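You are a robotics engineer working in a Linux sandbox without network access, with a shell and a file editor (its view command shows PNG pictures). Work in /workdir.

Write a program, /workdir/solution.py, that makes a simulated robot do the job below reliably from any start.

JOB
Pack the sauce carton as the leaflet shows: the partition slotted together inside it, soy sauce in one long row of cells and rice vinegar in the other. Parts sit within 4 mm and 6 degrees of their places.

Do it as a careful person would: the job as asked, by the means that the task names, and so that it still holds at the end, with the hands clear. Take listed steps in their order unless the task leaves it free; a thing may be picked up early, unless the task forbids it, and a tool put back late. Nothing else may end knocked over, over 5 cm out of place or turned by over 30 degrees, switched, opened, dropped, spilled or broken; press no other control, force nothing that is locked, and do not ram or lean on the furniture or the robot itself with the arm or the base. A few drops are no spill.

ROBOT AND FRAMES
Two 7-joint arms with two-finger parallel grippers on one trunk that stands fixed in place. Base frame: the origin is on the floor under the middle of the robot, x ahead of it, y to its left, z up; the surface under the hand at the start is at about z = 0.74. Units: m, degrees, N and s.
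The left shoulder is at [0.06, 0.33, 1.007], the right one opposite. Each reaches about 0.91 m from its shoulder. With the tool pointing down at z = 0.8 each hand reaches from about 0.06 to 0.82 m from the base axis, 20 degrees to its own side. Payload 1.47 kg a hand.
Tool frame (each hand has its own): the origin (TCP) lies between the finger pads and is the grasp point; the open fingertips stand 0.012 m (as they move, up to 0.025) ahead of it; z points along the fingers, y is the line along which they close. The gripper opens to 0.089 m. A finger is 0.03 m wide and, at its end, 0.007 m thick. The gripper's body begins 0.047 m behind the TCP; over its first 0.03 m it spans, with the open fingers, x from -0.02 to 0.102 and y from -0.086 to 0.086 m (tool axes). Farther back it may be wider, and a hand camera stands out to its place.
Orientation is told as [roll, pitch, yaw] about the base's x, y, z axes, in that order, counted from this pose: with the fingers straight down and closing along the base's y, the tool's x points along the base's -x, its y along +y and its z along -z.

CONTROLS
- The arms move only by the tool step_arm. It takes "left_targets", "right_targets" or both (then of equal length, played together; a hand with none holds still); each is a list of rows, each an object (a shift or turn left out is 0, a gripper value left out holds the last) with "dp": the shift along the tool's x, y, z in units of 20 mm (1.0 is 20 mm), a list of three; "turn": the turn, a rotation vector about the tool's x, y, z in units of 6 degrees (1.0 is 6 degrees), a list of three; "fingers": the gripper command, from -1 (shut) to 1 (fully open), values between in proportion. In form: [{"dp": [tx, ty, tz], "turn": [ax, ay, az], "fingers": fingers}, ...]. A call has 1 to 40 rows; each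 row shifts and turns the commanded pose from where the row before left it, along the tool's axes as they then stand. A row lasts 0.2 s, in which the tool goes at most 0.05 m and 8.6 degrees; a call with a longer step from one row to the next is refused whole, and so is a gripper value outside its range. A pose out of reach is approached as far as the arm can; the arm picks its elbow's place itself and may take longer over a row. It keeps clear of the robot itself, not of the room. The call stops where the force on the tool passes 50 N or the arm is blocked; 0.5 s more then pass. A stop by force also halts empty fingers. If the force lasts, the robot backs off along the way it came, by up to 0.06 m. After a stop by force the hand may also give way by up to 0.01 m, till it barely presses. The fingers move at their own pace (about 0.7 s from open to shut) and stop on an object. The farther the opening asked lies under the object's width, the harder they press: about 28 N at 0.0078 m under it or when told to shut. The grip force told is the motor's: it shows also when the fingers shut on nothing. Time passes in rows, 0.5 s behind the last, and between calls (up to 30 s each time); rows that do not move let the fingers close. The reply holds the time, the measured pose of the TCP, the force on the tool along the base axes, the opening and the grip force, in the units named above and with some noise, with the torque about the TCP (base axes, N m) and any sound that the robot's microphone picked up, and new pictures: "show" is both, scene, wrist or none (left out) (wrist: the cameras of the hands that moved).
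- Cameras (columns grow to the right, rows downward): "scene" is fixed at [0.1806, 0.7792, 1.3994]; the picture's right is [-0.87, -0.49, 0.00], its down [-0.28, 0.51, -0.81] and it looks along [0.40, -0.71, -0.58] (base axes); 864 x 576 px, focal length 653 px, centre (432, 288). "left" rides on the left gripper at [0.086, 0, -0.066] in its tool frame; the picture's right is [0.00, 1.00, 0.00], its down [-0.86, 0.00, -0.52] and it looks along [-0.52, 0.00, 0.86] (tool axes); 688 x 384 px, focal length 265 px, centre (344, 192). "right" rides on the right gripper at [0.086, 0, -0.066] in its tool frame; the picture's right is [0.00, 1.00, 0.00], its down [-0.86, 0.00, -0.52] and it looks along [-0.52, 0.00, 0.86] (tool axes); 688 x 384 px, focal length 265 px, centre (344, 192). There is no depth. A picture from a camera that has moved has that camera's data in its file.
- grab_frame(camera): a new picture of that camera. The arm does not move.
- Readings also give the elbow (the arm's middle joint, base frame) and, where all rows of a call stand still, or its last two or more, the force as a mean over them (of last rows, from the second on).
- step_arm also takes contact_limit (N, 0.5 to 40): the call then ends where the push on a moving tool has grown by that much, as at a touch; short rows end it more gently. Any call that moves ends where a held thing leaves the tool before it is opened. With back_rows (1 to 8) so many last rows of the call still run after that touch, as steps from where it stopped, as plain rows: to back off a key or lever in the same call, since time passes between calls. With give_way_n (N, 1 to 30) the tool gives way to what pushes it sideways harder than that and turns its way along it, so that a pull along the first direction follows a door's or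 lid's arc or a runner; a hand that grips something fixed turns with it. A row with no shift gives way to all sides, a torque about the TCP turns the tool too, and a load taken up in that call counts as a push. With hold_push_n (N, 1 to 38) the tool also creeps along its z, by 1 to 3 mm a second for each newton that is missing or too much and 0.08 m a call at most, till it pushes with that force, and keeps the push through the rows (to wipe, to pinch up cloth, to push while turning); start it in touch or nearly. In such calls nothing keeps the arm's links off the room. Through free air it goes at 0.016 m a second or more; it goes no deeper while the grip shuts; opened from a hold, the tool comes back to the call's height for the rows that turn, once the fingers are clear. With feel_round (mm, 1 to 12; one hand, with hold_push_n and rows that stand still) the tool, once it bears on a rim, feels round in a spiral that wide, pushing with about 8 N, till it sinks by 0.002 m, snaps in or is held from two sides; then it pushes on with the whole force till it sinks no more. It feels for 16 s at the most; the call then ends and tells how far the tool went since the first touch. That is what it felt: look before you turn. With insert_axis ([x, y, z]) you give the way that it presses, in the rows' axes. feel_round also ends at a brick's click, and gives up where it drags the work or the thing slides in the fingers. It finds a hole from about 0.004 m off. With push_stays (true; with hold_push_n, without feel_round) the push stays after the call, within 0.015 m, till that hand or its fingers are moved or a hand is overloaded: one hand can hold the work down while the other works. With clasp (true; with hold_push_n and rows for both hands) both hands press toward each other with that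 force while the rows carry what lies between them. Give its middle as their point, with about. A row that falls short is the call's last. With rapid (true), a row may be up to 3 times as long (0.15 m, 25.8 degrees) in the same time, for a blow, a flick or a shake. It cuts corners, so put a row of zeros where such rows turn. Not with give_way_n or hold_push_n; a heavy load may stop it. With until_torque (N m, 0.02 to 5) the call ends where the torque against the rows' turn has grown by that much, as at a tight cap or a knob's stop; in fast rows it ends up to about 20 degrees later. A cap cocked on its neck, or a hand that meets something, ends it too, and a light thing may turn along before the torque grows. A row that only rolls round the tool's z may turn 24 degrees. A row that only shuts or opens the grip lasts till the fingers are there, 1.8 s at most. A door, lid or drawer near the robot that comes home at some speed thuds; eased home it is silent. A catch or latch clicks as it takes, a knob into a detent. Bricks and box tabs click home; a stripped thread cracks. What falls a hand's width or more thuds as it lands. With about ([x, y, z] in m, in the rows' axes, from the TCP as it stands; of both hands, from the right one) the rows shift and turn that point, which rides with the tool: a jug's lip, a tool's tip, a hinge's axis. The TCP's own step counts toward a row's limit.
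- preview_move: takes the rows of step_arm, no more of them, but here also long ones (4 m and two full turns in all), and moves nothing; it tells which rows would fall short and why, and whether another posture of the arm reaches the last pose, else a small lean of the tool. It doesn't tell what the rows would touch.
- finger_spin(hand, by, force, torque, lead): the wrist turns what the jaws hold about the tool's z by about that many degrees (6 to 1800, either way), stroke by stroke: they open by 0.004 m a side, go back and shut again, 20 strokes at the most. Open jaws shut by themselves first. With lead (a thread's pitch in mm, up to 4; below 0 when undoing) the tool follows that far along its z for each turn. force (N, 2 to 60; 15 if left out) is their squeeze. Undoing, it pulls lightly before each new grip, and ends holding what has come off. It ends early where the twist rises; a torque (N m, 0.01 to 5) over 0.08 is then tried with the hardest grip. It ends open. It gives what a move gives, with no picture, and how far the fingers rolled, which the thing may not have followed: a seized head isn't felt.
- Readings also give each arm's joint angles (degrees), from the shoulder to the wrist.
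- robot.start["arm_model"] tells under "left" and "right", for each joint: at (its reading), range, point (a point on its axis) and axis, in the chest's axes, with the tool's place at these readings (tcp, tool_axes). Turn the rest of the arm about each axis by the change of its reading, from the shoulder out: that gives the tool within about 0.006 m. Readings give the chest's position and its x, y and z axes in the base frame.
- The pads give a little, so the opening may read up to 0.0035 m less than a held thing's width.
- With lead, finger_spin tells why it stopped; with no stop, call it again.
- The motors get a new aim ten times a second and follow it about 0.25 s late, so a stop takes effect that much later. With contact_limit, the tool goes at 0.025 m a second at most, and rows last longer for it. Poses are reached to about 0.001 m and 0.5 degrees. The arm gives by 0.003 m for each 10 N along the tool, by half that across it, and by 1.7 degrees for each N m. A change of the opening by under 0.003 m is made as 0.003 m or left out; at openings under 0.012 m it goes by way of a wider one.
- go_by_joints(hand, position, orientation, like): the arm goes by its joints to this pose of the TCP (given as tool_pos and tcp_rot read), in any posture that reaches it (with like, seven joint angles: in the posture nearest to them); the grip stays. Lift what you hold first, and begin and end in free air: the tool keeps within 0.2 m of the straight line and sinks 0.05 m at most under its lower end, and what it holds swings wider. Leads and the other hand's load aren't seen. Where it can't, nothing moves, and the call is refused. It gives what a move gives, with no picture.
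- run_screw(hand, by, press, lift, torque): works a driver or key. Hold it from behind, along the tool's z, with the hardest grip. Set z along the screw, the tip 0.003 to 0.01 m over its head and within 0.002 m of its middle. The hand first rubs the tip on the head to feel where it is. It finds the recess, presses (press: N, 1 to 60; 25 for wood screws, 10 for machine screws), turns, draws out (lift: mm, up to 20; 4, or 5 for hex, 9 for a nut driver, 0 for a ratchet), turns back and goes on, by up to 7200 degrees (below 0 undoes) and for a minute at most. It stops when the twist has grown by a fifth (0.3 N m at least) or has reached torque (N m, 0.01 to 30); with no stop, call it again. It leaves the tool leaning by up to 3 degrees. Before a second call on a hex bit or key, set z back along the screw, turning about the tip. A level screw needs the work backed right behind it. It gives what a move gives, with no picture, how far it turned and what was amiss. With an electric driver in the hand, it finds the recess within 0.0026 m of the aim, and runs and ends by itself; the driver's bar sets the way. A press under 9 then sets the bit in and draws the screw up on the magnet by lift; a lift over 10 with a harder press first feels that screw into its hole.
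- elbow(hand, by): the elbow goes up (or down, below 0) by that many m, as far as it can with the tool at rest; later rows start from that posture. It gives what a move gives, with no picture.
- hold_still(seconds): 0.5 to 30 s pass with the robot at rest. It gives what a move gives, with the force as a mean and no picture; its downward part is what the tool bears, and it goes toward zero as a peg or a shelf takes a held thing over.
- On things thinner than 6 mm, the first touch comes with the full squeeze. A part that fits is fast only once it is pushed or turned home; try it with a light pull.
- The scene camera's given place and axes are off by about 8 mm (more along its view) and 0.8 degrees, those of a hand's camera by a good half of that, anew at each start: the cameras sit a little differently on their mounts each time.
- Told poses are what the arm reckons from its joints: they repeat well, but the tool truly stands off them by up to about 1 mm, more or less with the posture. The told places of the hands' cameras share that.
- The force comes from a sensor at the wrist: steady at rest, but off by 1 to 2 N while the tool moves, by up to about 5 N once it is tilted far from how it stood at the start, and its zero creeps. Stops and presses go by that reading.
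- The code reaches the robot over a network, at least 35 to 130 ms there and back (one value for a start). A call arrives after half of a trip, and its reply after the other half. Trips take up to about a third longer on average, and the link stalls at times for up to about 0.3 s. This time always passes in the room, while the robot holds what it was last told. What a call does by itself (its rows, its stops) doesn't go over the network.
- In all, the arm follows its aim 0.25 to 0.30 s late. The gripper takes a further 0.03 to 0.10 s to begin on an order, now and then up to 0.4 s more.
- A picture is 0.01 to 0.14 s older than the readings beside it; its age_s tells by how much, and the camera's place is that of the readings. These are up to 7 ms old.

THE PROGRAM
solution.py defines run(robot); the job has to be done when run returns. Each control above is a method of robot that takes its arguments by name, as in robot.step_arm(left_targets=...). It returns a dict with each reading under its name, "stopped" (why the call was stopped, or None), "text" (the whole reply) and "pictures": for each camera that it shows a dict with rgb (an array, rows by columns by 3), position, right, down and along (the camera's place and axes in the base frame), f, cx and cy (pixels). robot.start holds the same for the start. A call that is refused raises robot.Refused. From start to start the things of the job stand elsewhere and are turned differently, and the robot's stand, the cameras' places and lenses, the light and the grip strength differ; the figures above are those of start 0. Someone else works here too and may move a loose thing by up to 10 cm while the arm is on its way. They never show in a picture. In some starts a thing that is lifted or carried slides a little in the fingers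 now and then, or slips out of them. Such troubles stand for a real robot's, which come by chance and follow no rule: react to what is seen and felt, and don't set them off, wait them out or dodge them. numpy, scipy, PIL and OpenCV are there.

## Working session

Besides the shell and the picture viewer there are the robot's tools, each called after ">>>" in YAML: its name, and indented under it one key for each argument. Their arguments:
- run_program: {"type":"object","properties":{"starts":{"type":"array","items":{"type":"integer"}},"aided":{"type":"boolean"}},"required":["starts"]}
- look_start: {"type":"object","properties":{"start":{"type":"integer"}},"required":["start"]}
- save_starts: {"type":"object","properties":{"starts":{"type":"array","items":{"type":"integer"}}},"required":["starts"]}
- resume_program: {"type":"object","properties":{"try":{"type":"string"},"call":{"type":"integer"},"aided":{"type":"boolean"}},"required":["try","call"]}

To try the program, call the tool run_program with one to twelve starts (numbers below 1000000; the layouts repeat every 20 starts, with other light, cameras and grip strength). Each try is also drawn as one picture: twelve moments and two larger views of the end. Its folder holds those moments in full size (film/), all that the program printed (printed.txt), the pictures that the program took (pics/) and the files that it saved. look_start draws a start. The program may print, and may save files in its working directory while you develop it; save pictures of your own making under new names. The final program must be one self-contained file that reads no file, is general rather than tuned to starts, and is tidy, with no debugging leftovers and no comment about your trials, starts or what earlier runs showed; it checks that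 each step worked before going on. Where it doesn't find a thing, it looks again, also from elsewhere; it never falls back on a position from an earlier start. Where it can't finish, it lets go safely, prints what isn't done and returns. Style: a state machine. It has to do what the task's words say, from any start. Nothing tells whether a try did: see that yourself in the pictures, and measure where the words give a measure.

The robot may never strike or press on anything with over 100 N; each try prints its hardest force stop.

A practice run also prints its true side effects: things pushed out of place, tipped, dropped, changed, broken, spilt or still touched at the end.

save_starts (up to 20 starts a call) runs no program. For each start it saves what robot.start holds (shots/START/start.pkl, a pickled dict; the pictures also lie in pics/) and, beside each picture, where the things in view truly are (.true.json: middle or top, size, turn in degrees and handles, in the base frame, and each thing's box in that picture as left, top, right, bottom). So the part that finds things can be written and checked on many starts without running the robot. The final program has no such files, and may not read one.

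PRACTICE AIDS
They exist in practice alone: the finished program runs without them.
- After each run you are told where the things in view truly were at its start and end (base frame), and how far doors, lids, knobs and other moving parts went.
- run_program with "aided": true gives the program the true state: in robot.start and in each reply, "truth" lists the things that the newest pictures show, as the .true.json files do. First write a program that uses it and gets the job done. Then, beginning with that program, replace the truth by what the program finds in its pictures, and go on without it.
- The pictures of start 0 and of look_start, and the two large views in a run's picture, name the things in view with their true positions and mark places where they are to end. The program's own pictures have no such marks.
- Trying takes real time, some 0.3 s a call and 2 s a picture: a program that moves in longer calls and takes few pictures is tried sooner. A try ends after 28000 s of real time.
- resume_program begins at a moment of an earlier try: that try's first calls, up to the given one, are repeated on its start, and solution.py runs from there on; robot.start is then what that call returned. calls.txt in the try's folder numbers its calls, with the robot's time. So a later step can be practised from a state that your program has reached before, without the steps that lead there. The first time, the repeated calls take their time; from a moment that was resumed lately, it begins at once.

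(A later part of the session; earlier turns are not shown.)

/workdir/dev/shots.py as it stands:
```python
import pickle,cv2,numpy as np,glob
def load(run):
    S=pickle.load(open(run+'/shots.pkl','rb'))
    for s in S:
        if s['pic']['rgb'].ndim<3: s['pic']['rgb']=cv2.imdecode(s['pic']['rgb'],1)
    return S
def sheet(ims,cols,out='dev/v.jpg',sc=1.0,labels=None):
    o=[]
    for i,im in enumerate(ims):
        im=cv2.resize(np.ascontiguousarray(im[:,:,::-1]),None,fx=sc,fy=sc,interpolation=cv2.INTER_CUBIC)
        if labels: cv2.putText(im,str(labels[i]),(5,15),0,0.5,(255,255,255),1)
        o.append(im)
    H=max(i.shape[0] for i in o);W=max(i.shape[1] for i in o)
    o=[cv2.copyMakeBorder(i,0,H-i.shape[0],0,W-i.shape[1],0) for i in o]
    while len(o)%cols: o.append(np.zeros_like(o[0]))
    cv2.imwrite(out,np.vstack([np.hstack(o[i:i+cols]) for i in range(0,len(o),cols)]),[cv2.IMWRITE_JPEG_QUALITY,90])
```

```bash
cd /workdir/dev && cat src/e_plan.py wrap.py env.py
```

```text
# ----------------------------------------------------------------------------------
# Planning
# ----------------------------------------------------------------------------------
PARTITION_TOP = TABLE + CARD + STRIP_HEIGHT
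WINDS = (180, 150, 210, 120, 240, 90, 270, 60, 300)
LOOK_RISE = 0.07        # the hand looks at a part from this high over its grasp
LIFT = 0.05
SLIDE_ROOM = 0.02       # kept free under a carried part, where the arm's reach allows


def highest(arm, pose, z):
    """The pose raised to z, or as near to that as the arm reaches."""
    while z > pose.p[2] and arm.slack(pose.at_height(z)) < 0:
        z -= 0.005
    return pose.at_height(max(z, pose.p[2]))


def same_pose(a, b):
    return np.linalg.norm(a.p - b.p) < 1e-5 and abs(a.yaw - b.yaw) + abs(a.pitch - b.pitch) < 1e-3


def route(world, arm, start, goal, balls, room=0.0):
    """A low path from start to goal (up, across, down) that is in reach and keeps the
    balls, given in the tool frame, clear of everything; None if there is none."""
    wanted = min(0.014, *(world.clearance(moved_balls(pose.frame, balls)) - 0.001 for pose in (start, goal)))
    middle = start.toward(goal, 0.5)
    inward = unit(at_height(arm.shoulder - middle.p, 0))
    across = np.cross(UP, unit(at_height(goal.p - start.p, 0)))

    def path_at(z, detour):
        via = [] if detour is None else [middle.shifted(detour).at_height(z)]
        path = [start, highest(arm, start, z), *via, highest(arm, goal, z)]
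        path = [start] + [b for a, b in zip(path, path[1:]) if not same_pose(a, b) and not same_pose(b, goal)] + [goal]
        in_reach = all(arm.slack(pose) >= min(0.0, arm.slack(start)) for pose in waypoints(path, 0.04, 15.0))
        return path[1:] if in_reach and world.clearance_along(path, balls) >= wanted else None

    for detour in (None, 0.08 * inward, 0.09 * across, -0.09 * across, 0.18 * inward, -0.12 * inward):
        for z in max(start.p[2], goal.p[2]) + np.array([0, 0.02, 0.045, 0.075, 0.11, 0.15, 0.2]):
            path = path_at(z, detour)
            if path:
                return (room and path_at(z + room, detour)) or path
    return None


def viewpoint(world, arm, target, wind, pitch, distance):
    """A pose from which the hand's camera sees the target, or None."""
    hand = Pose(ORIGIN, arm.yaw_for(target, wind), pitch)
    camera = hand.frame @ arm.mount
    pose = hand.shifted(target - camera.to_world(distance * unit(np.array([0, -0.15, 1]))))
    for back in (0, 0.04, 0.08, 0.12, 0.16):
        nearer = pose.shifted(back * unit(at_height(arm.shoulder - pose.p, 0)))
        if arm.slack(nearer) > 0.005 and world.clearance(moved_balls(nearer.frame, gripper_balls(FULL_OPENING))) > 0.03:
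            return nearer
    return None


def holds(part):
    """The ways to hold a part, best first: its frame in the tool frame. A lying bottle
    is taken by its body, aslant, so that a quarter turn of the wrist stands it up."""
    if part.is_lying:
        return [Pose(np.array([0.007 * np.sign(pitch), 0, 0.062]), 0, pitch).frame.inverse()
                for pitch in (-50, 60, 75, -60, 50)]
    height = STRIP_HEIGHT - 0.008 if part.is_strip else BOTTLE_HEIGHT - 0.010
    return [Pose(height * UP, 0, pitch).frame.inverse() for pitch in (0, 15, 25, 33, 40)]


def hand_poses(arm, part, held, frame):
    """The poses of a hand that holds the part so, when the part stands at the frame."""
    if part.is_strip or frame.lean > 20:
        turns = (0, 180)
    else:
        turns = [arm.yaw_for(frame.p, wind) - pose_of(frame @ held.inverse(), 0).yaw for wind in WINDS]
    tools = [frame @ upright(ORIGIN, turn) @ held.inverse() for turn in turns]
    poses = [arm.unwound(pose_of(tool, 0)) for tool in tools if tool.R[2, 2] < 0]
    return sorted(poses, key=lambda pose: round(abs(arm.wind(pose) - 180), -1))


def jaw_width(part, held):
    """The opening with which the fingers come to a part and leave it."""
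    if part.is_strip:
        return 0.030
    return 0.074 if held.inverse().p[2] < 0.1 else 0.046


def is_free(world, arm, pose, rise, opening, margin):
    """Whether the hand can come down to this pose from `rise` above it."""
    above = pose.shifted(rise * UP)
    return (min(arm.slack(pose), arm.slack(above)) >= 0.004
            and world.clearance_along([above, pose], gripper_balls(opening)) >= margin)


def hover_rise(part, seat):
    """How far over its place a part is held before it goes down."""
    if not seat:
        return LIFT
    return 0.016 + (CARTON[2] - CARD if part.kind == "long" else STRIP_HEIGHT)


def placings(world, arm, part, held, target, seat):
    """The hand's poses that put the part at the target, of those it can come down to."""
    falls = 0.038 if part.kind == "short" and seat else 0.0
    opening = 0.016 if falls else jaw_width(part, held)
    return [pose for pose in hand_poses(arm, part, held, target)
            if is_free(world, arm, pose.shifted(falls * UP), hover_rise(part, seat) - falls, opening, 0.002)]


def laden_balls(part, held):
    return np.vstack([gripper_balls(jaw_width(part, held) - 0.02), moved_balls(held, part.balls())])


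@dataclass
class Carry:
    """A way to take a part to its seat, or, without a seat, to a spot outside the carton."""
    arm: Arm
    part: Part
    held: Frame
    pick: Pose
    target: Frame
    seat: Seat = None


def plan_carry(world, arms, part, target, seat=None):
    """The best grasp with which one of the arms can take the part to the target frame."""
    world = world.without(part)
    for margin, arm, held in itertools.product((0.008, 0.002), arms, holds(part)):
        picks = [pose for pose in hand_poses(arm, part, held, part.frame)
                 if is_free(world, arm, pose, LOOK_RISE, jaw_width(part, held), 0.002 if part.is_lying else margin)]
        places = placings(world, arm, part, held, target, seat) if picks else []
        for pick, place in itertools.product(picks[:2], places[:2]):
            hover = place.shifted(hover_rise(part, seat) * UP)
            if route(world, arm, pick.shifted(LIFT * UP), hover, laden_balls(part, held)):
                return Carry(arm, part, held, pick, target, seat)
    return None


def free_spots(world, near):
    """Frames at which a bottle could be stood on the table, nearest to a point first."""
    spots = [spot for spot in world.bare if world.clearance(np.array([[*at_height(spot, TABLE + 0.07), 0.0]])) > 0.069
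             and world.clearance(np.array([[*at_height(spot, TABLE + 0.14), 0.0]])) > 0.08
             and box_distance(spot[None], world.carton, CARTON)[0] > 0.06]
    return [upright(spot) for spot in sorted(spots, key=lambda spot: gap(spot, near))]


def plan_packing(world, arms):
    """The next carry that the leaflet's order allows. A bottle that lies, or that no
    single grasp takes to a seat, goes to a free spot first."""
    kind = world.open_seats()[0].kind
    seats = [seat for seat in world.open_seats() if seat.kind == kind]
    parts = sorted(world.loose(kind), key=lambda part: gap(part.frame.p, world.carton.p))
    if kind in SAUCES:
        arms = arms[::-1]
        seats.sort(key=lambda seat: -gap(seat.frame(world.carton).p, arms[0].shoulder))

    def to_a_seat(world, part):
        plans = (plan_carry(world, arms, part, seat.frame(world.carton), seat) for seat in seats)
        return next(filter(None, plans), None)

    def to_a_spot(part):
        rest = world.without(part)
        between = (part.frame.p + world.carton.p) / 2 if not part.is_lying else part.frame.p
        for spot in free_spots(rest, between)[:60:2]:
            plan = plan_carry(world, arms, part, spot)
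            if plan and to_a_seat(rest, Part(kind, spot)):
                return plan
        return None

    plans = itertools.chain((to_a_spot(part) for part in parts if part.is_lying),
                            (to_a_seat(world, part) for part in parts if not part.is_lying),
                            (to_a_spot(part) for part in parts if not part.is_strip and not part.is_lying))
    return next(filter(None, plans), None)


def seats_in_reach(world, arms, carton, spare):
    """Whether every part could be held over its seat, with the carton at this frame."""
    def in_reach(seat):
        part = Part(seat.kind, seat.frame(carton))
        return any(arm.slack(pose.shifted(hover_rise(part, seat) * UP)) >= spare
                   for arm in ([min(arms, key=lambda arm: gap(arm.shoulder, world.holder.p))] if part.is_strip else arms)
                   for held in holds(part)[:4] for pose in hand_poses(arm, part, held, part.frame))
    return all(in_reach(seat) for seat in world.open_seats())


def plan_pull(world, arms):
    """The shortest slide of the carton that brings all seats within reach, as an arm,
    its pose behind the leading wall and its shift; None if there is none."""
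    others = replace(world, carton=None)
    rim = np.array([[x, y, z, 0.0] for x, y in border(*CARTON[:2], 0)[::3] for z in (0.02, 0.06)])
    for distance, turn in itertools.product(np.arange(0.02, 0.15, 0.01), (0, 90, 180, 270)):
        way = heading(world.carton.yaw + turn)
        swept = [Frame(world.carton.p + share * distance * way, world.carton.R) for share in (0.25, 0.5, 0.75, 1)]
        if not seats_in_reach(world, arms, swept[-1], 0.015) or min(others.clearance(moved_balls(frame, rim)) for frame in swept) < 0.006:
            continue
        point = at_height(world.carton.p + (CARTON[turn // 90 % 2] / 2 - 0.022) * way, TABLE + CARTON[2] + 0.005)
        for arm, side in itertools.product(arms, (90, -90)):
            pose, shift = arm.unwound(Pose(point, bearing(way) + side)), (distance + 0.008) * way
            if is_free(world, arm, pose, LIFT, 0.0, 0.002) and is_free(others, arm, pose.shifted(shift), LIFT, 0.0, 0.005):
                return arm, pose, shift
    return None




# ---- development wrapper (not part of the solution) ----
import pickle, time, traceback
KIND={'long partition strip':'long','short partition strip':'short','soy sauce bottle':'soy','rice vinegar bottle':'vinegar'}
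def run(robot):
    log=open('log.txt','w'); shots=[]; st={'truth':robot.start.get('truth',[]),'t':0,'state':''}; seen={}
    def P(*a): print(*a,file=log,flush=True)
    class Proxy:
        start=robot.start; Refused=robot.Refused
        def __getattr__(s,n):
            def f(**k):
                r=getattr(robot,n)(**k); st['truth']=r.get('truth',[]); st['t']=r.get('t',st['t']); st['n']=st.get('n',0)+1
                if r.get('stopped') and 'as much as was asked' not in r['stopped']: P('      stop:',r['stopped'][:150])
                if 'heard' in r['text']: P('      ',[l for l in r['text'].split('\n') if 'heard' in l])
                return r
            return f
    look0=Arm.look
    def look(a):
        v=look0(a); pic=dict(a.reading['pictures'][a.side]); pic['rgb']=cv2.imencode('.png',pic['rgb'])[1]
        shots.append(dict(cam=a.side,tag=st['state'],pic=pic,truth=st['truth'],p=a.tool.p,R=a.tool.R,w=a.opening,mount=(a.mount.p,a.mount.R),t=st['t'])); return v
    Arm.look=look
    pk=Packer(Proxy())
    def tf(t): return upright(np.array(t['centre'])-t['size'][2]/2*UP,t['yaw'])
    def near(kind,p): 
        c=[t for t in st['truth'] if KIND.get(t['name'])==kind]
        return min(c,key=lambda t:np.linalg.norm(tf(t).p-p)) if c else None
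    def err(part,seat):
        c=[t for t in st['truth'] if 'carton' in t['name']]; t=near(part.kind,part.frame.p)
        est=seat.frame(pk.world.carton); s='seen %s'%np.round(est.to_local(part.frame.p)[:2]*1e3,1)+(' %.1f'%wrap(part.frame.yaw-est.yaw,180) if part.is_strip else '')
        if not c or not t: return s
        C=upright(at_height(c[0]['centre'],TABLE),pk.world.carton.yaw+wrap(c[0]['yaw']-pk.world.carton.yaw,180)); f=seat.frame(C)
        return s+' TRUE %s tilt %d'%(np.round(f.to_local(tf(t).p)*1e3,1),t['tilt'])+(' yaw %d'%wrap(t['yaw']-f.yaw,180) if part.is_strip else '')
    def hook(name):
        f=getattr(pk,name)
        def g():
            st['state']=name+(' '+pk.job.part.kind if pk.job and name in('pick','carry','insert','release','check') else ''); t0=time.process_time(); n0=len(shots)
            try: r=f()
            except Exception as e:
                P(f'  !! {name} t={st["t"]} call {st.get("n")} shot {len(shots)-1}: {e!r}',np.round(pk.arm.tool.p,3)); raise
            W=pk.world; j=pk.job
            if name in('survey','examine'): P(name,'t',st['t'],'cpu %.1f'%(time.process_time()-t0),'shots',n0,len(shots)-1,'carton',W.carton and (np.round(W.carton.p[:2],3),round(W.carton.yaw)),{k:len(W.loose(k)) for k in NAMES},'packed',len(W.packed()),'lying',sum(p.is_lying for p in W.parts),'leaflet',W.leaflet is not None,'->',r.name)
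            elif name=='choose' and r is State.PICK: P(j.part.kind,np.round(j.part.frame.p[:2],3),j.seat and (j.seat.along,),j.arm.side,'pitch %d wind %d'%(round(j.pick.pitch),j.arm.wind(j.pick)),'t',st['t'],'call',st['n'],'shot',len(shots))
            elif name=='carry' and pk.grip and (abs(pk.grip.slide)>0.0015 or abs(pk.grip.tilt)>0.7 or r is not State.INSERT): P('    carry slide %.1f tilt %.1f score %.2f'%(pk.grip.slide*1e3,pk.grip.tilt,getattr(pk.grip,'score',9)),r.name,'shot',len(shots)-1)
            elif name=='insert' and r is not State.RELEASE: P('    blocked',pk.blocked,'shot',len(shots)-1,'call',st['n'])
            elif name=='release' and len(shots)-n0>3: P('    stand looks',len(shots)-n0)
            elif name=='check' and j.seat: P('    ',err(j.part,j.seat),'proud %.1f'%(pk.proud*1e3) if j.part.kind=='short' else '','' if j.part.seat else 'NOT SEATED')
            elif name=='inspect': P('inspect',pk.faults,'shot',len(shots)-1); [P('   end',p.kind,err(p,p.seat)) for p in W.packed()]
            elif name in('recover','pull_carton','finish') or (name=='choose' and r is not State.INSPECT): P(name,'->',r.name,'t',st['t'],pk.faults)
            return r
        setattr(pk,name,g)
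    for s in State:
        if s is not State.DONE: hook(s.name.lower())
    try: pk.run()
    except Exception: P(traceback.format_exc()); print('CRASH')
    pickle.dump(shots,open('shots.pkl','wb'))
import sys,pickle,json,glob,time,os
sys.path.insert(0,'/workdir/dev')
from shots import *
_parts=sorted(glob.glob('/workdir/dev/src/*.py'))
open('/tmp/built.py','w').write(''.join(open(f).read() for f in _parts))
sys.path.insert(0,'/tmp')
from built import *
np.set_printoptions(suppress=True,linewidth=170)
def tframe(t): return upright(np.array(t['centre'])-t['size'][2]/2*UP,t['yaw'])
def tfind(T,name): return [t for t in T if name in t['name']]
RUNS=['runs/007_start1','runs/007_start2']+[f'runs/014_start{n}' for n in range(103,111)]
KIND={'long partition strip':'long','short partition strip':'short','soy sauce bottle':'soy','rice vinegar bottle':'vinegar'}
def tworld(*Ts):
    W=World()
    for T in Ts:
        for t in T:
            if 'carton' in t['name']: W.carton=tframe(t)
            elif 'holder' in t['name']: W.holder=tframe(t)
            elif 'leaflet' in t['name']: W.leaflet=upright(at_height(t['centre'],TABLE),t['yaw'])@upright([0,-0.0965,0])
            elif not any(np.linalg.norm(p.frame.p-tframe(t).p)<0.01 for p in W.parts): W.parts.append(Part(KIND[t['name']],tframe(t)))
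    return W
def mvec(m): return np.r_[m.p*1e3,Rotation.from_matrix(m.R).as_rotvec(degrees=True)]
def delta(a,b,per=180): return np.r_[a.to_local(b.p)[:2]*1e3,wrap(b.yaw-a.yaw,per)]
def draw(v,items,gamma=0.6):
    im=(np.clip((v.rgb/255.)**gamma,0,1)*255).astype(np.uint8); im=cv2.resize(im,None,fx=2,fy=2,interpolation=cv2.INTER_CUBIC)
    for pts,col in items:
        for u in v.project(pts):
            if np.abs(u).max()<3000: cv2.circle(im,tuple(np.rint(u*2+0.5).astype(int)),1,col,-1)
    return im

NOM=Frame(np.array([0.0863,0,-0.066]),Rotation.from_matrix([[0,-0.8549,-0.5188],[1,0,0],[0,-0.5188,0.8549]]).as_matrix())
def mk(s,m=NOM): return View(s['pic'],Frame(s['p'],s['R']),s['w'],m,s['cam'])
def mounts(run,S=None):
    f='/tmp/mount_'+run.replace('/','_')+'.pkl'
    if not os.path.exists(f):
        S=S or load(run); pre=[s for s in S if s['tag'] in('survey','carton','holder')]; W=tworld(*[s['truth'] for s in pre]); M={}
        for cam in ('left','right'):
            m=calibrate([mk(s) for s in pre if s['cam']==cam],[(RIM,W.carton),(HOLDER_TOP,W.holder)],W.hulls())
            m=m[0] if isinstance(m,tuple) else m; M[cam]=(m.p,m.R)
        pickle.dump(M,open(f,'wb'))
    return {k:Frame(*v) for k,v in pickle.load(open(f,'rb')).items()}

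class Rb: pass
def layout(n):
    rb=Rb(); rb.start=pickle.load(open(f'shots/{n}/start.pkl','rb')); T=[]
    for m in (n%20,n%20+20):
        for f in glob.glob(f'shots/{m}/pics/*.true.json'): T.append(json.load(open(f))['things'])
    return rb,tworld(*T)
```

```bash
cd /workdir/dev && cat src/f_packer.py
```

```text
# ----------------------------------------------------------------------------------
# The state machine
# ----------------------------------------------------------------------------------
class State(Enum):
    SET_OUT = auto()        # both arms to their rest poses
    SURVEY = auto()         # look over the table; find the carton, the holder and the leaflet
    EXAMINE = auto()        # look closer, calibrate the cameras, take stock of the parts
    CHOOSE = auto()         # plan the next step of the leaflet
    PULL_CARTON = auto()    # slide the empty carton into reach
    PICK = auto()
    CARRY = auto()
    INSERT = auto()
    RELEASE = auto()
    CHECK = auto()          # see that the part is in its place
    RECOVER = auto()        # get clear after a setback
    INSPECT = auto()        # look over the full carton
    FINISH = auto()         # let go of anything held, and clear the hands
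    DONE = auto()


# Rounds of table points to look at, each with the wrist's wind. A later round is made
# only while something is missing.
SURVEY_ROUNDS = [
    (180, {"right": [(0.53, -0.48), (0.79, -0.36), (0.56, -0.07)], "left": [(0.59, 0.39), (0.77, 0.10), (0.50, -0.02)]}),
    (215, {"right": [(0.42, -0.28), (0.68, -0.60), (0.76, -0.12)], "left": [(0.44, 0.24), (0.74, 0.42), (0.64, -0.06)]}),
    (140, {"right": [(0.44, -0.58), (0.66, -0.30), (0.60, 0.06)], "left": [(0.46, 0.54), (0.68, 0.24), (0.46, 0.04)]}),
]
CARTON_VIEWS = [(75, 12, 0.27), (180, 20, 0.25), (285, 12, 0.27)]     # wind, pitch, distance
SPARE_VIEWS = [(120, 25, 0.29), (240, 25, 0.29), (180, 35, 0.31)]
HOLDER_VIEWS = [(180, 20, 0.27), (95, 15, 0.25)]
PLACE_TOLERANCE = 0.0035
TURN_TOLERANCE = 4.5
MAX_SETBACKS = 25


class Packer:
    def __init__(self, robot):
        self.robot = robot
        self.arms = [Arm(robot, "left"), Arm(robot, "right")]
        self.arm = self.arms[0]     # the one at work; the other one rests
        self.world = World()
        self.views = []
        self.rounds = 0             # of looking, since anything was last moved
        self.setbacks = 0
        self.job = None
        self.grip = None
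        self.blocked = 0            # times that the held part has failed to go in
        self.faults = []

    def run(self):
        state = State.SET_OUT
        while state is not State.DONE:
            try:
                state = getattr(self, state.name.lower())()
            except (Setback, self.robot.Refused) as setback:
                print(f"{state.name}: {setback}")
                self.setbacks += 1
                state = State.RECOVER if self.setbacks <= MAX_SETBACKS + 3 else State.FINISH

    # ---- Moving and looking --------------------------------------------------------
    def travel(self, arm, goal, opening=None):
        laden = self.grip and arm is self.job.arm
        balls = laden_balls(self.grip.part, self.grip.held) if laden else gripper_balls(max(arm.opening, opening or 0))
        path = route(self.world, arm, arm.aim, goal, balls, SLIDE_ROOM if laden else 0.0)
        if not path:
            raise Setback(f"the {arm.side} arm has no free way")
        arm.go(*path, opening=opening)
        arm.raise_elbow()

    def rest(self, arm):
        self.travel(arm, arm.rest_pose(arm.aim.pitch if self.grip and arm is self.job.arm else 0.0))

    def use(self, arm):
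        if arm is not self.arm:
            self.rest(self.arm)
        self.arm = arm

    def look_at(self, arm, target, ways):
        """Pictures of the target, in those of the ways (wind, pitch, distance) that the arm can take."""
        views = []
        for pose in filter(None, (viewpoint(self.world, arm, target, *way) for way in ways)):
            self.use(arm)
            self.travel(arm, pose, FULL_OPENING)
            views.append(arm.look())
        return views

    def free_arms(self):
        """The arms that hold nothing, the one at work first."""
        arms = [arm for arm in self.arms if not (self.grip and arm is self.job.arm)]
        return sorted(arms, key=lambda arm: arm is not self.arm)

    def hulls(self, *without):
        """What may hide things, the part in the hand included."""
        held = Part(self.grip.part.kind, self.job.arm.tool @ self.grip.held).hulls() if self.grip else []
        return self.world.without(*without).hulls() + held

    def refit_carton(self, views, window):
        """Place the carton anew; False if it is not within `window` mm of where it was."""
        fit = fit_outline(views, RIM, self.world.carton, self.hulls(), (window, window, window / 2))
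        if fit.seen >= 12 and fit.support > 0.6:
            self.world.move_carton(fit.frame)
        return fit.seen < 12 or fit.support > 0.6

    def refit_holder(self, views, window):
        """Place the holder anew, and the strips in it along with it."""
        world = self.world
        fit = fit_outline(views, HOLDER_TOP, world.holder, self.hulls(), (window, window, window / 2))
        if fit.seen >= 12 and fit.support > 0.4:
            for part in world.loose(*STRIP_LENGTH):
                part.frame = fit.frame @ world.holder.inverse() @ part.frame
            world.holder = fit.frame

    def check_bystanders(self, view):
        """A setback if the picture shows bare table where a loose bottle should stand."""
        for part in self.world.loose(*SAUCES):
            core = part.frame.to_world([[0, 0, z] for z in np.arange(0.02, 0.14, 0.01)])
            if (colour_at([view], "table", core, self.hulls(part)) or 0) > 0.6:
                raise Setback(f"a {NAMES[part.kind]} has moved")

    def needs(self, *kinds):
        """How many parts of these kinds are neither packed, nor held, nor found."""
        held = self.grip is not None and self.grip.part.kind in kinds
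        return sum(seat.kind in kinds for seat in self.world.open_seats()) - len(self.world.loose(*kinds)) - held

    def look_again(self, missing):
        if self.rounds < len(SURVEY_ROUNDS):
            return State.SURVEY
        self.faults.append(missing)
        return State.FINISH

    # ---- Finding the things --------------------------------------------------------
    def set_out(self):
        for arm in self.arms:
            arm.straighten()
        return State.SURVEY

    def survey(self):
        world = self.world
        if self.rounds == 0:
            self.views = []
        wind, points = SURVEY_ROUNDS[self.rounds]
        for arm in self.free_arms():
            for point in points[arm.side]:
                self.views += self.look_at(arm, at_height(point, TABLE), [(wind, 31, 0.47)])
        self.rounds += 1
        contents = [world.carton.to_local(hull) for part in world.packed() for hull in part.hulls()]
        carton = find_box(self.views, CARTON, RIM, contents)
        if not carton:
            return self.look_again("the carton was not found")
        world.move_carton(carton)
        world.leaflet = find_leaflet(self.views) or world.leaflet
        holder = find_box(self.views, HOLDER, HOLDER_TOP)
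        if not holder and world.open_seats() and world.open_seats()[0].kind in STRIP_LENGTH:
            return self.look_again("the strip holder was not found")
        world.holder = holder or world.holder
        return State.EXAMINE

    def examine(self):
        world, close = self.world, []
        strips_to_go = any(seat.kind in STRIP_LENGTH for seat in world.open_seats())
        for arm in self.free_arms():
            nearest_to_holder = arm is min(self.arms, key=lambda arm: gap(arm.shoulder, world.holder.p))
            views = []
            if not arm.calibrated or not close:
                views += self.look_at(arm, world.carton.p + CARTON[2] * UP, CARTON_VIEWS)
            if strips_to_go and nearest_to_holder:
                views += self.look_at(arm, world.holder.p + STRIP_HEIGHT * UP, HOLDER_VIEWS)
            if not arm.calibrated:
                views += self.calibrate(arm, views)
            close += views
        if not self.refit_carton(close, 16):
            return self.look_again("the carton was not found")
        self.take_stock(self.views + close, close, strips_to_go)
        return State.CARRY if self.grip else State.CHOOSE

    def calibrate(self, arm, close):
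        """Calibrate a hand's camera; returns the pictures that it took in addition."""
        world, more = self.world, []
        for ways in ([], SPARE_VIEWS):
            more += self.look_at(arm, world.carton.p + CARTON[2] * UP, ways)
            views = [view for view in self.views if view.side == arm.side] + close + more
            mount = calibrate(views, [(RIM, world.carton), (HOLDER_TOP, world.holder)], self.hulls())
            if mount:
                arm.mount, arm.calibrated = mount, True
                return more
        raise Setback(f"the {arm.side} camera does not see enough of the carton")

    def take_stock(self, views, close, strips_to_go):
        world = self.world
        world.parts = world.packed()
        world.leaflet = find_leaflet(views) or world.leaflet
        world.bare = find_bare_table(views)
        for seat in world.open_seats():
            if seat.kind == world.open_seats()[0].kind and not self.grip:
                frame = sight(close, Part(seat.kind, seat.frame(world.carton)), self.hulls(), 3)
                world.parts += [Part(seat.kind, frame, seat)] if frame else []
        if strips_to_go:
            self.refit_holder(close, 16)
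            fillings = [[sight_slot(close, holder, *slot) for slot in HOLDER_SLOTS]
                        for holder in (world.holder, world.holder @ upright(ORIGIN, 180))]
            world.parts += max(([part for part in filling if part] for filling in fillings), key=len)
        hulls = self.hulls()
        for kind in SAUCES:
            found = [part for part in find_standing(views, kind, hulls)
                     if all(gap(part.frame.p, other.frame.p) > 0.02 for other in world.packed() if not other.is_strip)]
            world.parts += found[:self.needs(kind)]
        for kind in SAUCES:
            world.parts += find_lying(views, kind, self.hulls(), self.needs(kind)) if self.needs(kind) else []

    # ---- Choosing ------------------------------------------------------------------
    def choose(self):
        world = self.world
        if not world.open_seats():
            return State.INSPECT
        if self.needs(*NAMES) and self.rounds < len(SURVEY_ROUNDS) and self.rounds:
            return State.SURVEY
        if not world.packed() and not seats_in_reach(world, self.arms, world.carton, 0.006):
            return State.PULL_CARTON
        self.job = plan_packing(world, self.arms)
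        if not self.job:
            kind = world.open_seats()[0].kind
            return self.look_again(f"the next {NAMES[kind]} " + ("is out of reach" if world.loose(kind) else "was not found"))
        return State.PICK

    def pull_carton(self):
        """Hook the shut fingers behind a wall and draw the carton along."""
        plan = plan_pull(self.world, self.arms)
        if not plan:
            return self.look_again("the carton is out of reach")
        arm, pose, shift = plan
        self.use(arm)
        self.rounds = 0
        self.travel(arm, pose.shifted(LOOK_RISE * UP), 0.0)
        before = self.world.carton
        if not self.refit_carton([arm.look()], 8) or gap(before.p, self.world.carton.p) > 0.005:
            raise Setback("the carton has moved")
        if arm.go(pose, pose.shifted(shift), touch=8):
            raise Setback("the carton does not slide")
        back = pose.shifted(shift - 0.008 * unit(shift))
        arm.go(back, back.shifted(LOOK_RISE * UP), speed=0.08)
        return State.SURVEY

    # ---- Handling one part ---------------------------------------------------------
    def pick(self):
        job, world = self.job, self.world
        arm, part = job.arm, job.part
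        self.use(arm)
        self.rounds = 0
        self.travel(arm, job.pick.shifted(LOOK_RISE * UP), jaw_width(part, job.held))
        view = arm.look()
        self.locate(part, view)
        self.check_bystanders(view)
        pick = min(hand_poses(arm, part, job.held, part.frame), key=lambda pose: abs(pose.yaw - job.pick.yaw))
        if not is_free(world.without(part), arm, pick, 0.04, arm.opening, 0.0):
            raise Setback(f"the {NAMES[part.kind]} can't be taken as planned")
        arm.settle(pick.shifted(0.04 * UP))
        if arm.go(arm.corrected(pick), touch=6):
            raise Setback(f"the hand met something on its way down to the {NAMES[part.kind]}")
        arm.set_fingers(0.0)
        view = arm.look()
        if not self.is_holding(part):
            raise Setback(f"the fingers missed the {NAMES[part.kind]}")
        part.frame = pick.frame @ job.held
        off = arm.tool.p - pick.p
        hand = replace(pick, p=arm.tool.p - (off @ pick.frame.R[:, 1]) * pick.frame.R[:, 1], pitch=arm.pose.pitch)
        self.grip, self.blocked = Grip(part, hand.frame.inverse() @ part.frame, view), 0
        world.parts.remove(part)
        arm.go(arm.aim.shifted(LIFT * UP), speed=0.05)
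        return State.CARRY

    def locate(self, part, view):
        """Place the part anew from the picture taken just over it."""
        if part.is_lying:
            time_to_roll = [view, self.arm.look()]
            found = [find_lying([view], part.kind, self.hulls(part), 1) for view in time_to_roll]
            middles = [parts[0].frame.to_world(0.07 * UP) for parts in found if parts] + [part.frame.to_world(0.07 * UP)]
            frame = found[1][0].frame if len(middles) == 3 and np.ptp(middles, axis=0).max() < 0.02 else None
        else:
            if part.is_strip and box_distance(part.frame.p[None], self.world.holder, HOLDER)[0] < 0:
                self.refit_holder([view], 5)
            frame = sight([view], part, self.hulls(part), 10)
        if not frame:
            raise Setback(f"the {NAMES[part.kind]} is not where it was")
        part.frame = frame

    def is_holding(self, part):
        width = CARD if part.is_strip else 2 * (BOTTLE_RADIUS if part.is_lying else CAP_RADIUS)
        return abs(self.job.arm.opening - width) < (0.0025 if part.is_strip else 0.005)

    def follow_part(self):
        """Take a picture and see how the part sits in the fingers. One that hangs badly
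        is taken back to where it stood, to be gripped anew."""
        job, grip = self.job, self.grip
        view = job.arm.look()
        if not self.is_holding(grip.part):
            raise Setback(f"the {NAMES[grip.part.kind]} has slipped out")
        if not grip.part.is_lying and not (grip.follow(view) and abs(grip.tilt) < 4 and grip.slide < 0.02):
            self.turn_back()
        return view

    def turn_back(self):
        if self.job.seat:
            self.job.seat, self.job.target, self.blocked = None, self.grip.part.frame, 0

    def placing(self):
        """The hand's pose that puts the held part in its place, as things stand now."""
        job, grip = self.job, self.grip
        if job.seat:
            job.target = job.seat.frame(self.world.carton)
        poses = placings(self.world, job.arm, grip.part, grip.held, job.target, job.seat)
        if not poses:
            raise Setback(f"the {NAMES[grip.part.kind]} can't be put in its place")
        if gap(job.arm.aim.p, poses[0].p) < 0.015:
            return min(poses, key=lambda pose: abs(pose.yaw - job.arm.aim.yaw))
        return poses[0]

    def carry(self):
        job, arm = self.job, self.job.arm
        self.use(arm)
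        self.follow_part()
        seat, hover = job.seat, self.placing().shifted(hover_rise(job.part, job.seat) * UP)
        self.travel(arm, highest(arm, hover, hover.p[2] + SLIDE_ROOM))
        view = self.follow_part()
        if seat and not self.refit_carton([view], 6):
            self.rounds = 0
            self.setbacks += 1
            return State.SURVEY
        return State.INSERT if job.seat is seat else State.CARRY

    def insert(self):
        """Lower the part until it touches. If that is too early, go up and aim anew."""
        job, grip, arm = self.job, self.grip, self.job.arm
        part, rise = grip.part, hover_rise(grip.part, job.seat)
        place = self.placing()
        if part.is_strip:
            place = place.shifted((0, 0.0015, -0.0015, 0.003, -0.003)[self.blocked] * heading(place.yaw))
        arm.settle(place.shifted((rise - 0.008) * UP))
        arm.go(arm.corrected(place.shifted(-(max(grip.slide, 0) + 0.004 + 0.01 * part.is_lying) * UP)),
               touch=2.5 if part.is_strip else 4.0)
        if arm.tool.p[2] - place.p[2] < self.gap_allowed():
            return State.RELEASE
        self.blocked += 1
        arm.go(arm.corrected(place.shifted(rise * UP)), speed=0.05)
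        if self.blocked == (5 if part.is_strip else 2):
            self.blocked, grip.failures = 0, grip.failures + 1
            raise Setback(f"the {NAMES[part.kind]} does not go down into its place")
        return State.CARRY

    def gap_allowed(self):
        """How early the touch may come: a part may have slid down in the fingers, and
        with a short strip it is the fingers that meet the long one."""
        if self.grip.part.kind == "short" and self.job.seat:
            return 0.048
        return 0.012 if self.grip.part.is_strip else 0.030

    def release(self):
        job, arm, part = self.job, self.job.arm, self.job.part
        if part.kind == "long" and job.seat:
            self.let_stand(arm, part)
        falls = part.kind == "short" and job.seat
        arm.set_fingers(0.016 if falls else jaw_width(part, job.held))
        self.grip = None
        part.frame = job.target
        self.world.parts.append(part)
        arm.go(highest(arm, arm.aim, arm.aim.p[2] + (0.04 if falls else LOOK_RISE)), speed=0.08)
        if falls:
            self.press_home(arm)
        return State.CHECK

    def let_stand(self, arm, part):
        """The long strip stands on its 4 mm edge and tips easily. Ease the fingers open
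        round it, and shut them again for as long as it comes to rest against one."""
        standing = upright(at_height(arm.tool.p, TABLE + CARD), arm.pose.yaw)

        def offset():
            fit = fit_outline([arm.look()], STRIP_TOP["long"], standing, window=(0, 9, 0))
            return standing.to_local(fit.frame.p)[1] if fit.support > 0.5 else np.nan

        held_at = offset()
        for attempt in range(14):
            for opening, seconds in ((0.007, 2.0), (0.0125, 1.5)):
                arm.set_fingers(opening)
                arm.wait(seconds)
            first = offset()
            if abs(first - held_at) < 0.0022 and abs(offset() - first) < 0.0004:
                return
            arm.set_fingers(0.0)
            if attempt % 2:
                down = arm.aim
                arm.go(down.shifted(0.004 * UP), speed=0.04)
                arm.go(down.shifted(-0.003 * UP), touch=2.5)
        raise Setback("the long strip does not stand by itself")

    def press_home(self, arm):
        """Press lightly on the crossing, and feel that the short strip is all the way down."""
        arm.set_fingers(0.0)
        above = arm.aim
        tips = moved_balls(above.frame, gripper_balls(0.0)[:12])
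        flush = above.shifted((PARTITION_TOP - (tips[:, 2] - tips[:, 3]).min()) * UP)
        arm.go(flush.shifted(-0.003 * UP), touch=3.0)
        self.proud = arm.tool.p[2] - flush.p[2]
        arm.go(above, speed=0.08, opening=0.030)

    def check(self):
        job, arm, part = self.job, self.job.arm, self.job.part
        view = arm.look()
        if job.seat and not self.refit_carton([view], 6):
            raise Setback("the carton has moved")
        frame = sight([view], part, self.hulls(part), 8)
        if not frame:
            raise Setback(f"the {NAMES[part.kind]} does not stand where it was put")
        part.frame = frame
        if job.seat:
            if self.is_seated(part, job.seat):
                part.seat = job.seat
            else:
                print(f"CHECK: the {NAMES[part.kind]} is off its place")
                self.setbacks += 1
                if part.kind == "short":
                    part.seat = job.seat
        self.check_bystanders(view)
        return State.CHOOSE

    def is_seated(self, part, seat):
        place = seat.frame(self.world.carton)
        turn = abs(wrap(part.frame.yaw - place.yaw, 180)) if part.is_strip else 0.0
        return gap(part.frame.p, place.p) < PLACE_TOLERANCE and turn < TURN_TOLERANCE

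    # ---- Setbacks and the end ------------------------------------------------------
    def recover(self):
        arm = self.arm
        arm.wait(1.5)
        self.rounds = 0
        if self.grip and not self.is_holding(self.grip.part):
            self.grip = None
        laden = self.grip and arm is self.job.arm
        if not laden and self.job and arm is self.job.arm and arm.read("grasp_force") > 10:
            arm.set_fingers(jaw_width(self.job.part, self.job.held))
        arm.go(highest(arm, arm.aim, 1.0), speed=0.08)
        arm.raise_elbow()
        if not self.grip:
            return State.SURVEY if self.setbacks <= MAX_SETBACKS else State.FINISH
        self.grip.failures += 1
        if self.grip.failures >= 2 or self.setbacks > MAX_SETBACKS:
            self.turn_back()
        return State.CARRY

    def inspect(self):
        world = self.world
        views = self.look_at(self.arm, world.carton.p + STRIP_HEIGHT * UP, [(180, 31, 0.27), (130, 25, 0.27), (230, 25, 0.27)])
        if not self.refit_carton(views, 6):
            raise Setback("the carton has moved")
        self.faults = []
        for part in world.packed():
            frame = sight(views, part, self.hulls(part), 6)
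            if not frame or not self.is_seated(Part(part.kind, frame), part.seat):
                self.faults.append(f"a {NAMES[part.kind]} is not seen in its place")
        return State.FINISH

    def finish(self):
        for step in (self.let_go, *(lambda arm=arm: self.rest(arm) for arm in self.arms)):
            try:
                step()
            except (Setback, self.robot.Refused) as setback:
                print(f"FINISH: {setback}")
        left = [NAMES[seat.kind] for seat in self.world.open_seats()]
        self.faults += [f"{left.count(name)} x {name} not packed" for name in NAMES.values() if name in left]
        print("Not done: " + "; ".join(self.faults) if self.faults else "The carton is packed.")
        return State.DONE

    def let_go(self):
        """Set down what is still held, straight below, and open the fingers."""
        if self.grip:
            arm, grip, self.grip = self.job.arm, self.grip, None
            arm.go(arm.aim.shifted((TABLE - (arm.tool @ grip.held).p[2]) * UP), touch=3.0)
            arm.set_fingers(jaw_width(grip.part, grip.held))
            arm.go(highest(arm, arm.aim, 1.0), speed=0.08)


def run(robot):
    Packer(robot).run()
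```

```bash
cd /workdir && cat runs/017_start42/log.txt | cut -c1-220; cat dev/shots.py
```

```text
survey t 34.0 cpu 4.3 shots 0 5 carton (array([ 0.389, -0.102]), -143) {'long': 0, 'short': 0, 'soy': 0, 'vinegar': 0} packed 0 lying 0 leaflet True -> EXAMINE
examine t 84.0 cpu 7.4 shots 6 13 carton (array([ 0.39 , -0.095]), -143) {'long': 1, 'short': 3, 'soy': 4, 'vinegar': 3} packed 0 lying 0 leaflet True -> CHOOSE
choose -> SURVEY t 84.0 []
survey t 124.1 cpu 4.7 shots 14 19 carton (array([ 0.39 , -0.095]), -143) {'long': 1, 'short': 3, 'soy': 4, 'vinegar': 3} packed 0 lying 0 leaflet True -> EXAMINE
examine t 159.2 cpu 7.3 shots 20 24 carton (array([ 0.389, -0.095]), -143) {'long': 1, 'short': 3, 'soy': 4, 'vinegar': 3} packed 0 lying 0 leaflet True -> CHOOSE
choose -> SURVEY t 159.2 []
survey t 195.7 cpu 5.3 shots 25 30 carton (array([ 0.39 , -0.095]), -143) {'long': 1, 'short': 3, 'soy': 4, 'vinegar': 3} packed 0 lying 0 leaflet True -> EXAMINE
examine t 231.2 cpu 10.4 shots 31 35 carton (array([ 0.389, -0.095]), -143) {'long': 1, 'short': 3, 'soy': 3, 'vinegar': 3} packed 0 lying 0 leaflet True -> CHOOSE
long [0.521 0.23 ] (0.0,) left pitch 0 wind 117 t 231.2 call 97 shot 36
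    carry slide 7.7 tilt 0.0 score 0.94 INSERT shot 39
    stand looks 4
     seen [ 0.  -0.7] 0.2 TRUE [ 0.8 -0.6  0. ] tilt 0 yaw 0  
short [0.478 0.158] (0,) left pitch 0 wind 127 t 289.1 call 127 shot 45
     seen [ 0.1 -0.4] 0.3 TRUE [ 0.2 -1.4  0. ] tilt 0 yaw 0 proud -1.1 
short [0.396 0.256] (1,) left pitch 0 wind 117 t 322.0 call 147 shot 50
     seen [-0.4  1.8] 0.2 TRUE [0.5 2.  0. ] tilt 0 yaw 0 proud -1.3 
short [0.569 0.302] (-1,) left pitch 0 wind 107 t 354.4 call 167 shot 55
     seen [-0.   0.4] 0.2 TRUE [-0.1  0.2  0. ] tilt 0 yaw 0 proud -0.9 
soy [ 0.564 -0.191] (-1.5,) right pitch 0 wind 179 t 387.7 call 187 shot 60
     seen [0.1 0.1] TRUE [-0.4  0.5  0. ] tilt 0  
soy [ 0.409 -0.327] (-0.5,) right pitch 0 wind 180 t 422.7 call 206 shot 65
     seen [-0.4  0.7] TRUE [-0.2  0.6  0. ] tilt 0  
soy [ 0.352 -0.498] (0.5,) right pitch 0 wind 179 t 449.9 call 223 shot 70
     seen [0.7 0.8] TRUE [1.3 0.9 0. ] tilt 0  
choose -> SURVEY t 479.5 []
survey t 506.8 cpu 4.2 shots 75 80 carton (array([ 0.389, -0.095]), -143) {'long': 0, 'short': 0, 'soy': 0, 'vinegar': 3} packed 7 lying 0 leaflet True -> EXAMINE
examine t 525.7 cpu 5.4 shots 81 83 carton (array([ 0.39 , -0.095]), -143) {'long': 0, 'short': 0, 'soy': 1, 'vinegar': 3} packed 7 lying 0 leaflet True -> CHOOSE
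choose -> SURVEY t 525.7 []
survey t 561.9 cpu 4.8 shots 84 89 carton (array([ 0.389, -0.095]), -143) {'long': 0, 'short': 0, 'soy': 1, 'vinegar': 3} packed 7 lying 0 leaflet True -> EXAMINE
examine t 583.0 cpu 6.5 shots 90 92 carton (array([ 0.39 , -0.095]), -143) {'long': 0, 'short': 0, 'soy': 1, 'vinegar': 3} packed 7 lying 0 leaflet True -> CHOOSE
choose -> SURVEY t 583.0 []
survey t 620.8 cpu 5.5 shots 93 98 carton (array([ 0.389, -0.095]), -143) {'long': 0, 'short': 0, 'soy': 1, 'vinegar': 3} packed 7 lying 0 leaflet True -> EXAMINE
examine t 639.7 cpu 7.5 shots 99 101 carton (array([ 0.39 , -0.095]), -143) {'long': 0, 'short': 0, 'soy': 1, 'vinegar': 3} packed 7 lying 0 leaflet True -> CHOOSE
soy [ 0.517 -0.344] (1.5,) right pitch 0 wind 180 t 639.7 call 302 shot 102
     seen [-0.7  0.3] TRUE [-0.5 -0.   0. ] tilt 0  
vinegar [ 0.296 -0.343] (-1.5,) right pitch 0 wind 180 t 682.5 call 322 shot 107
     seen [-0.3 -0. ] TRUE [-0.9 -0.2  0. ] tilt 0  
vinegar [ 0.65  -0.331] (-0.5,) right pitch 0 wind 179 t 710.4 call 339 shot 112
     seen [ 0.1 -0.8] TRUE [ 0.1 -0.7  0. ] tilt 0  
vinegar [ 0.571 -0.49 ] (0.5,) right pitch 0 wind 180 t 739.5 call 356 shot 117
    carry slide 27.2 tilt -1.5 score 0.73 INSERT shot 120
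vinegar [ 0.57  -0.489] (0.5,) right pitch 0 wind 180 t 764.2 call 373 shot 122
     seen [-1.5 -0.1] TRUE [ 0.2 -0.6  0. ] tilt 0  
choose -> SURVEY t 793.5 []
survey t 821.4 cpu 4.3 shots 127 132 carton (array([ 0.391, -0.094]), -143) {'long': 0, 'short': 0, 'soy': 0, 'vinegar': 0} packed 11 lying 0 leaflet True -> EXAMINE
examine t 840.2 cpu 5.6 shots 133 135 carton (array([ 0.39 , -0.095]), -143) {'long': 0, 'short': 0, 'soy': 0, 'vinegar': 0} packed 11 lying 0 leaflet True -> CHOOSE
choose -> SURVEY t 840.2 []
survey t 877.4 cpu 5.1 shots 136 141 carton (array([ 0.391, -0.094]), -143) {'long': 0, 'short': 0, 'soy': 0, 'vinegar': 0} packed 11 lying 0 leaflet True -> EXAMINE
examine t 899.7 cpu 6.6 shots 142 144 carton (array([ 0.39 , -0.095]), -143) {'long': 0, 'short': 0, 'soy': 0, 'vinegar': 0} packed 11 lying 0 leaflet True -> CHOOSE
choose -> SURVEY t 899.7 []
survey t 937.6 cpu 5.7 shots 145 150 carton (array([ 0.39 , -0.095]), -143) {'long': 0, 'short': 0, 'soy': 0, 'vinegar': 0} packed 11 lying 0 leaflet True -> EXAMINE
examine t 956.7 cpu 7.6 shots 151 153 carton (array([ 0.39 , -0.095]), -143) {'long': 0, 'short': 0, 'soy': 0, 'vinegar': 0} packed 11 lying 0 leaflet True -> CHOOSE
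choose -> FINISH t 956.7 ['the next rice vinegar bottle was not found']
finish -> DONE t 970.8 ['the next rice vinegar bottle was not found', '1 x rice vinegar bottle not packed']
import pickle,cv2,numpy as np,glob
def load(run):
    S=pickle.load(open(run+'/shots.pkl','rb'))
    for s in S:
        if s['pic']['rgb'].ndim<3: s['pic']['rgb']=cv2.imdecode(s['pic']['rgb'],1)
    return S
def sheet(ims,cols,out='dev/v.jpg',sc=1.0,labels=None):
    o=[]
    for i,im in enumerate(ims):
        im=cv2.resize(np.ascontiguousarray(im[:,:,::-1]),None,fx=sc,fy=sc,interpolation=cv2.INTER_CUBIC)
        if labels: cv2.putText(im,str(labels[i]),(5,15),0,0.5,(255,255,255),1)
        o.append(im)
    H=max(i.shape[0] for i in o);W=max(i.shape[1] for i in o)
    o=[cv2.copyMakeBorder(i,0,H-i.shape[0],0,W-i.shape[1],0) for i in o]
    while len(o)%cols: o.append(np.zeros_like(o[0]))
    cv2.imwrite(out,np.vstack([np.hstack(o[i:i+cols]) for i in range(0,len(o),cols)]),[cv2.IMWRITE_JPEG_QUALITY,90])
```

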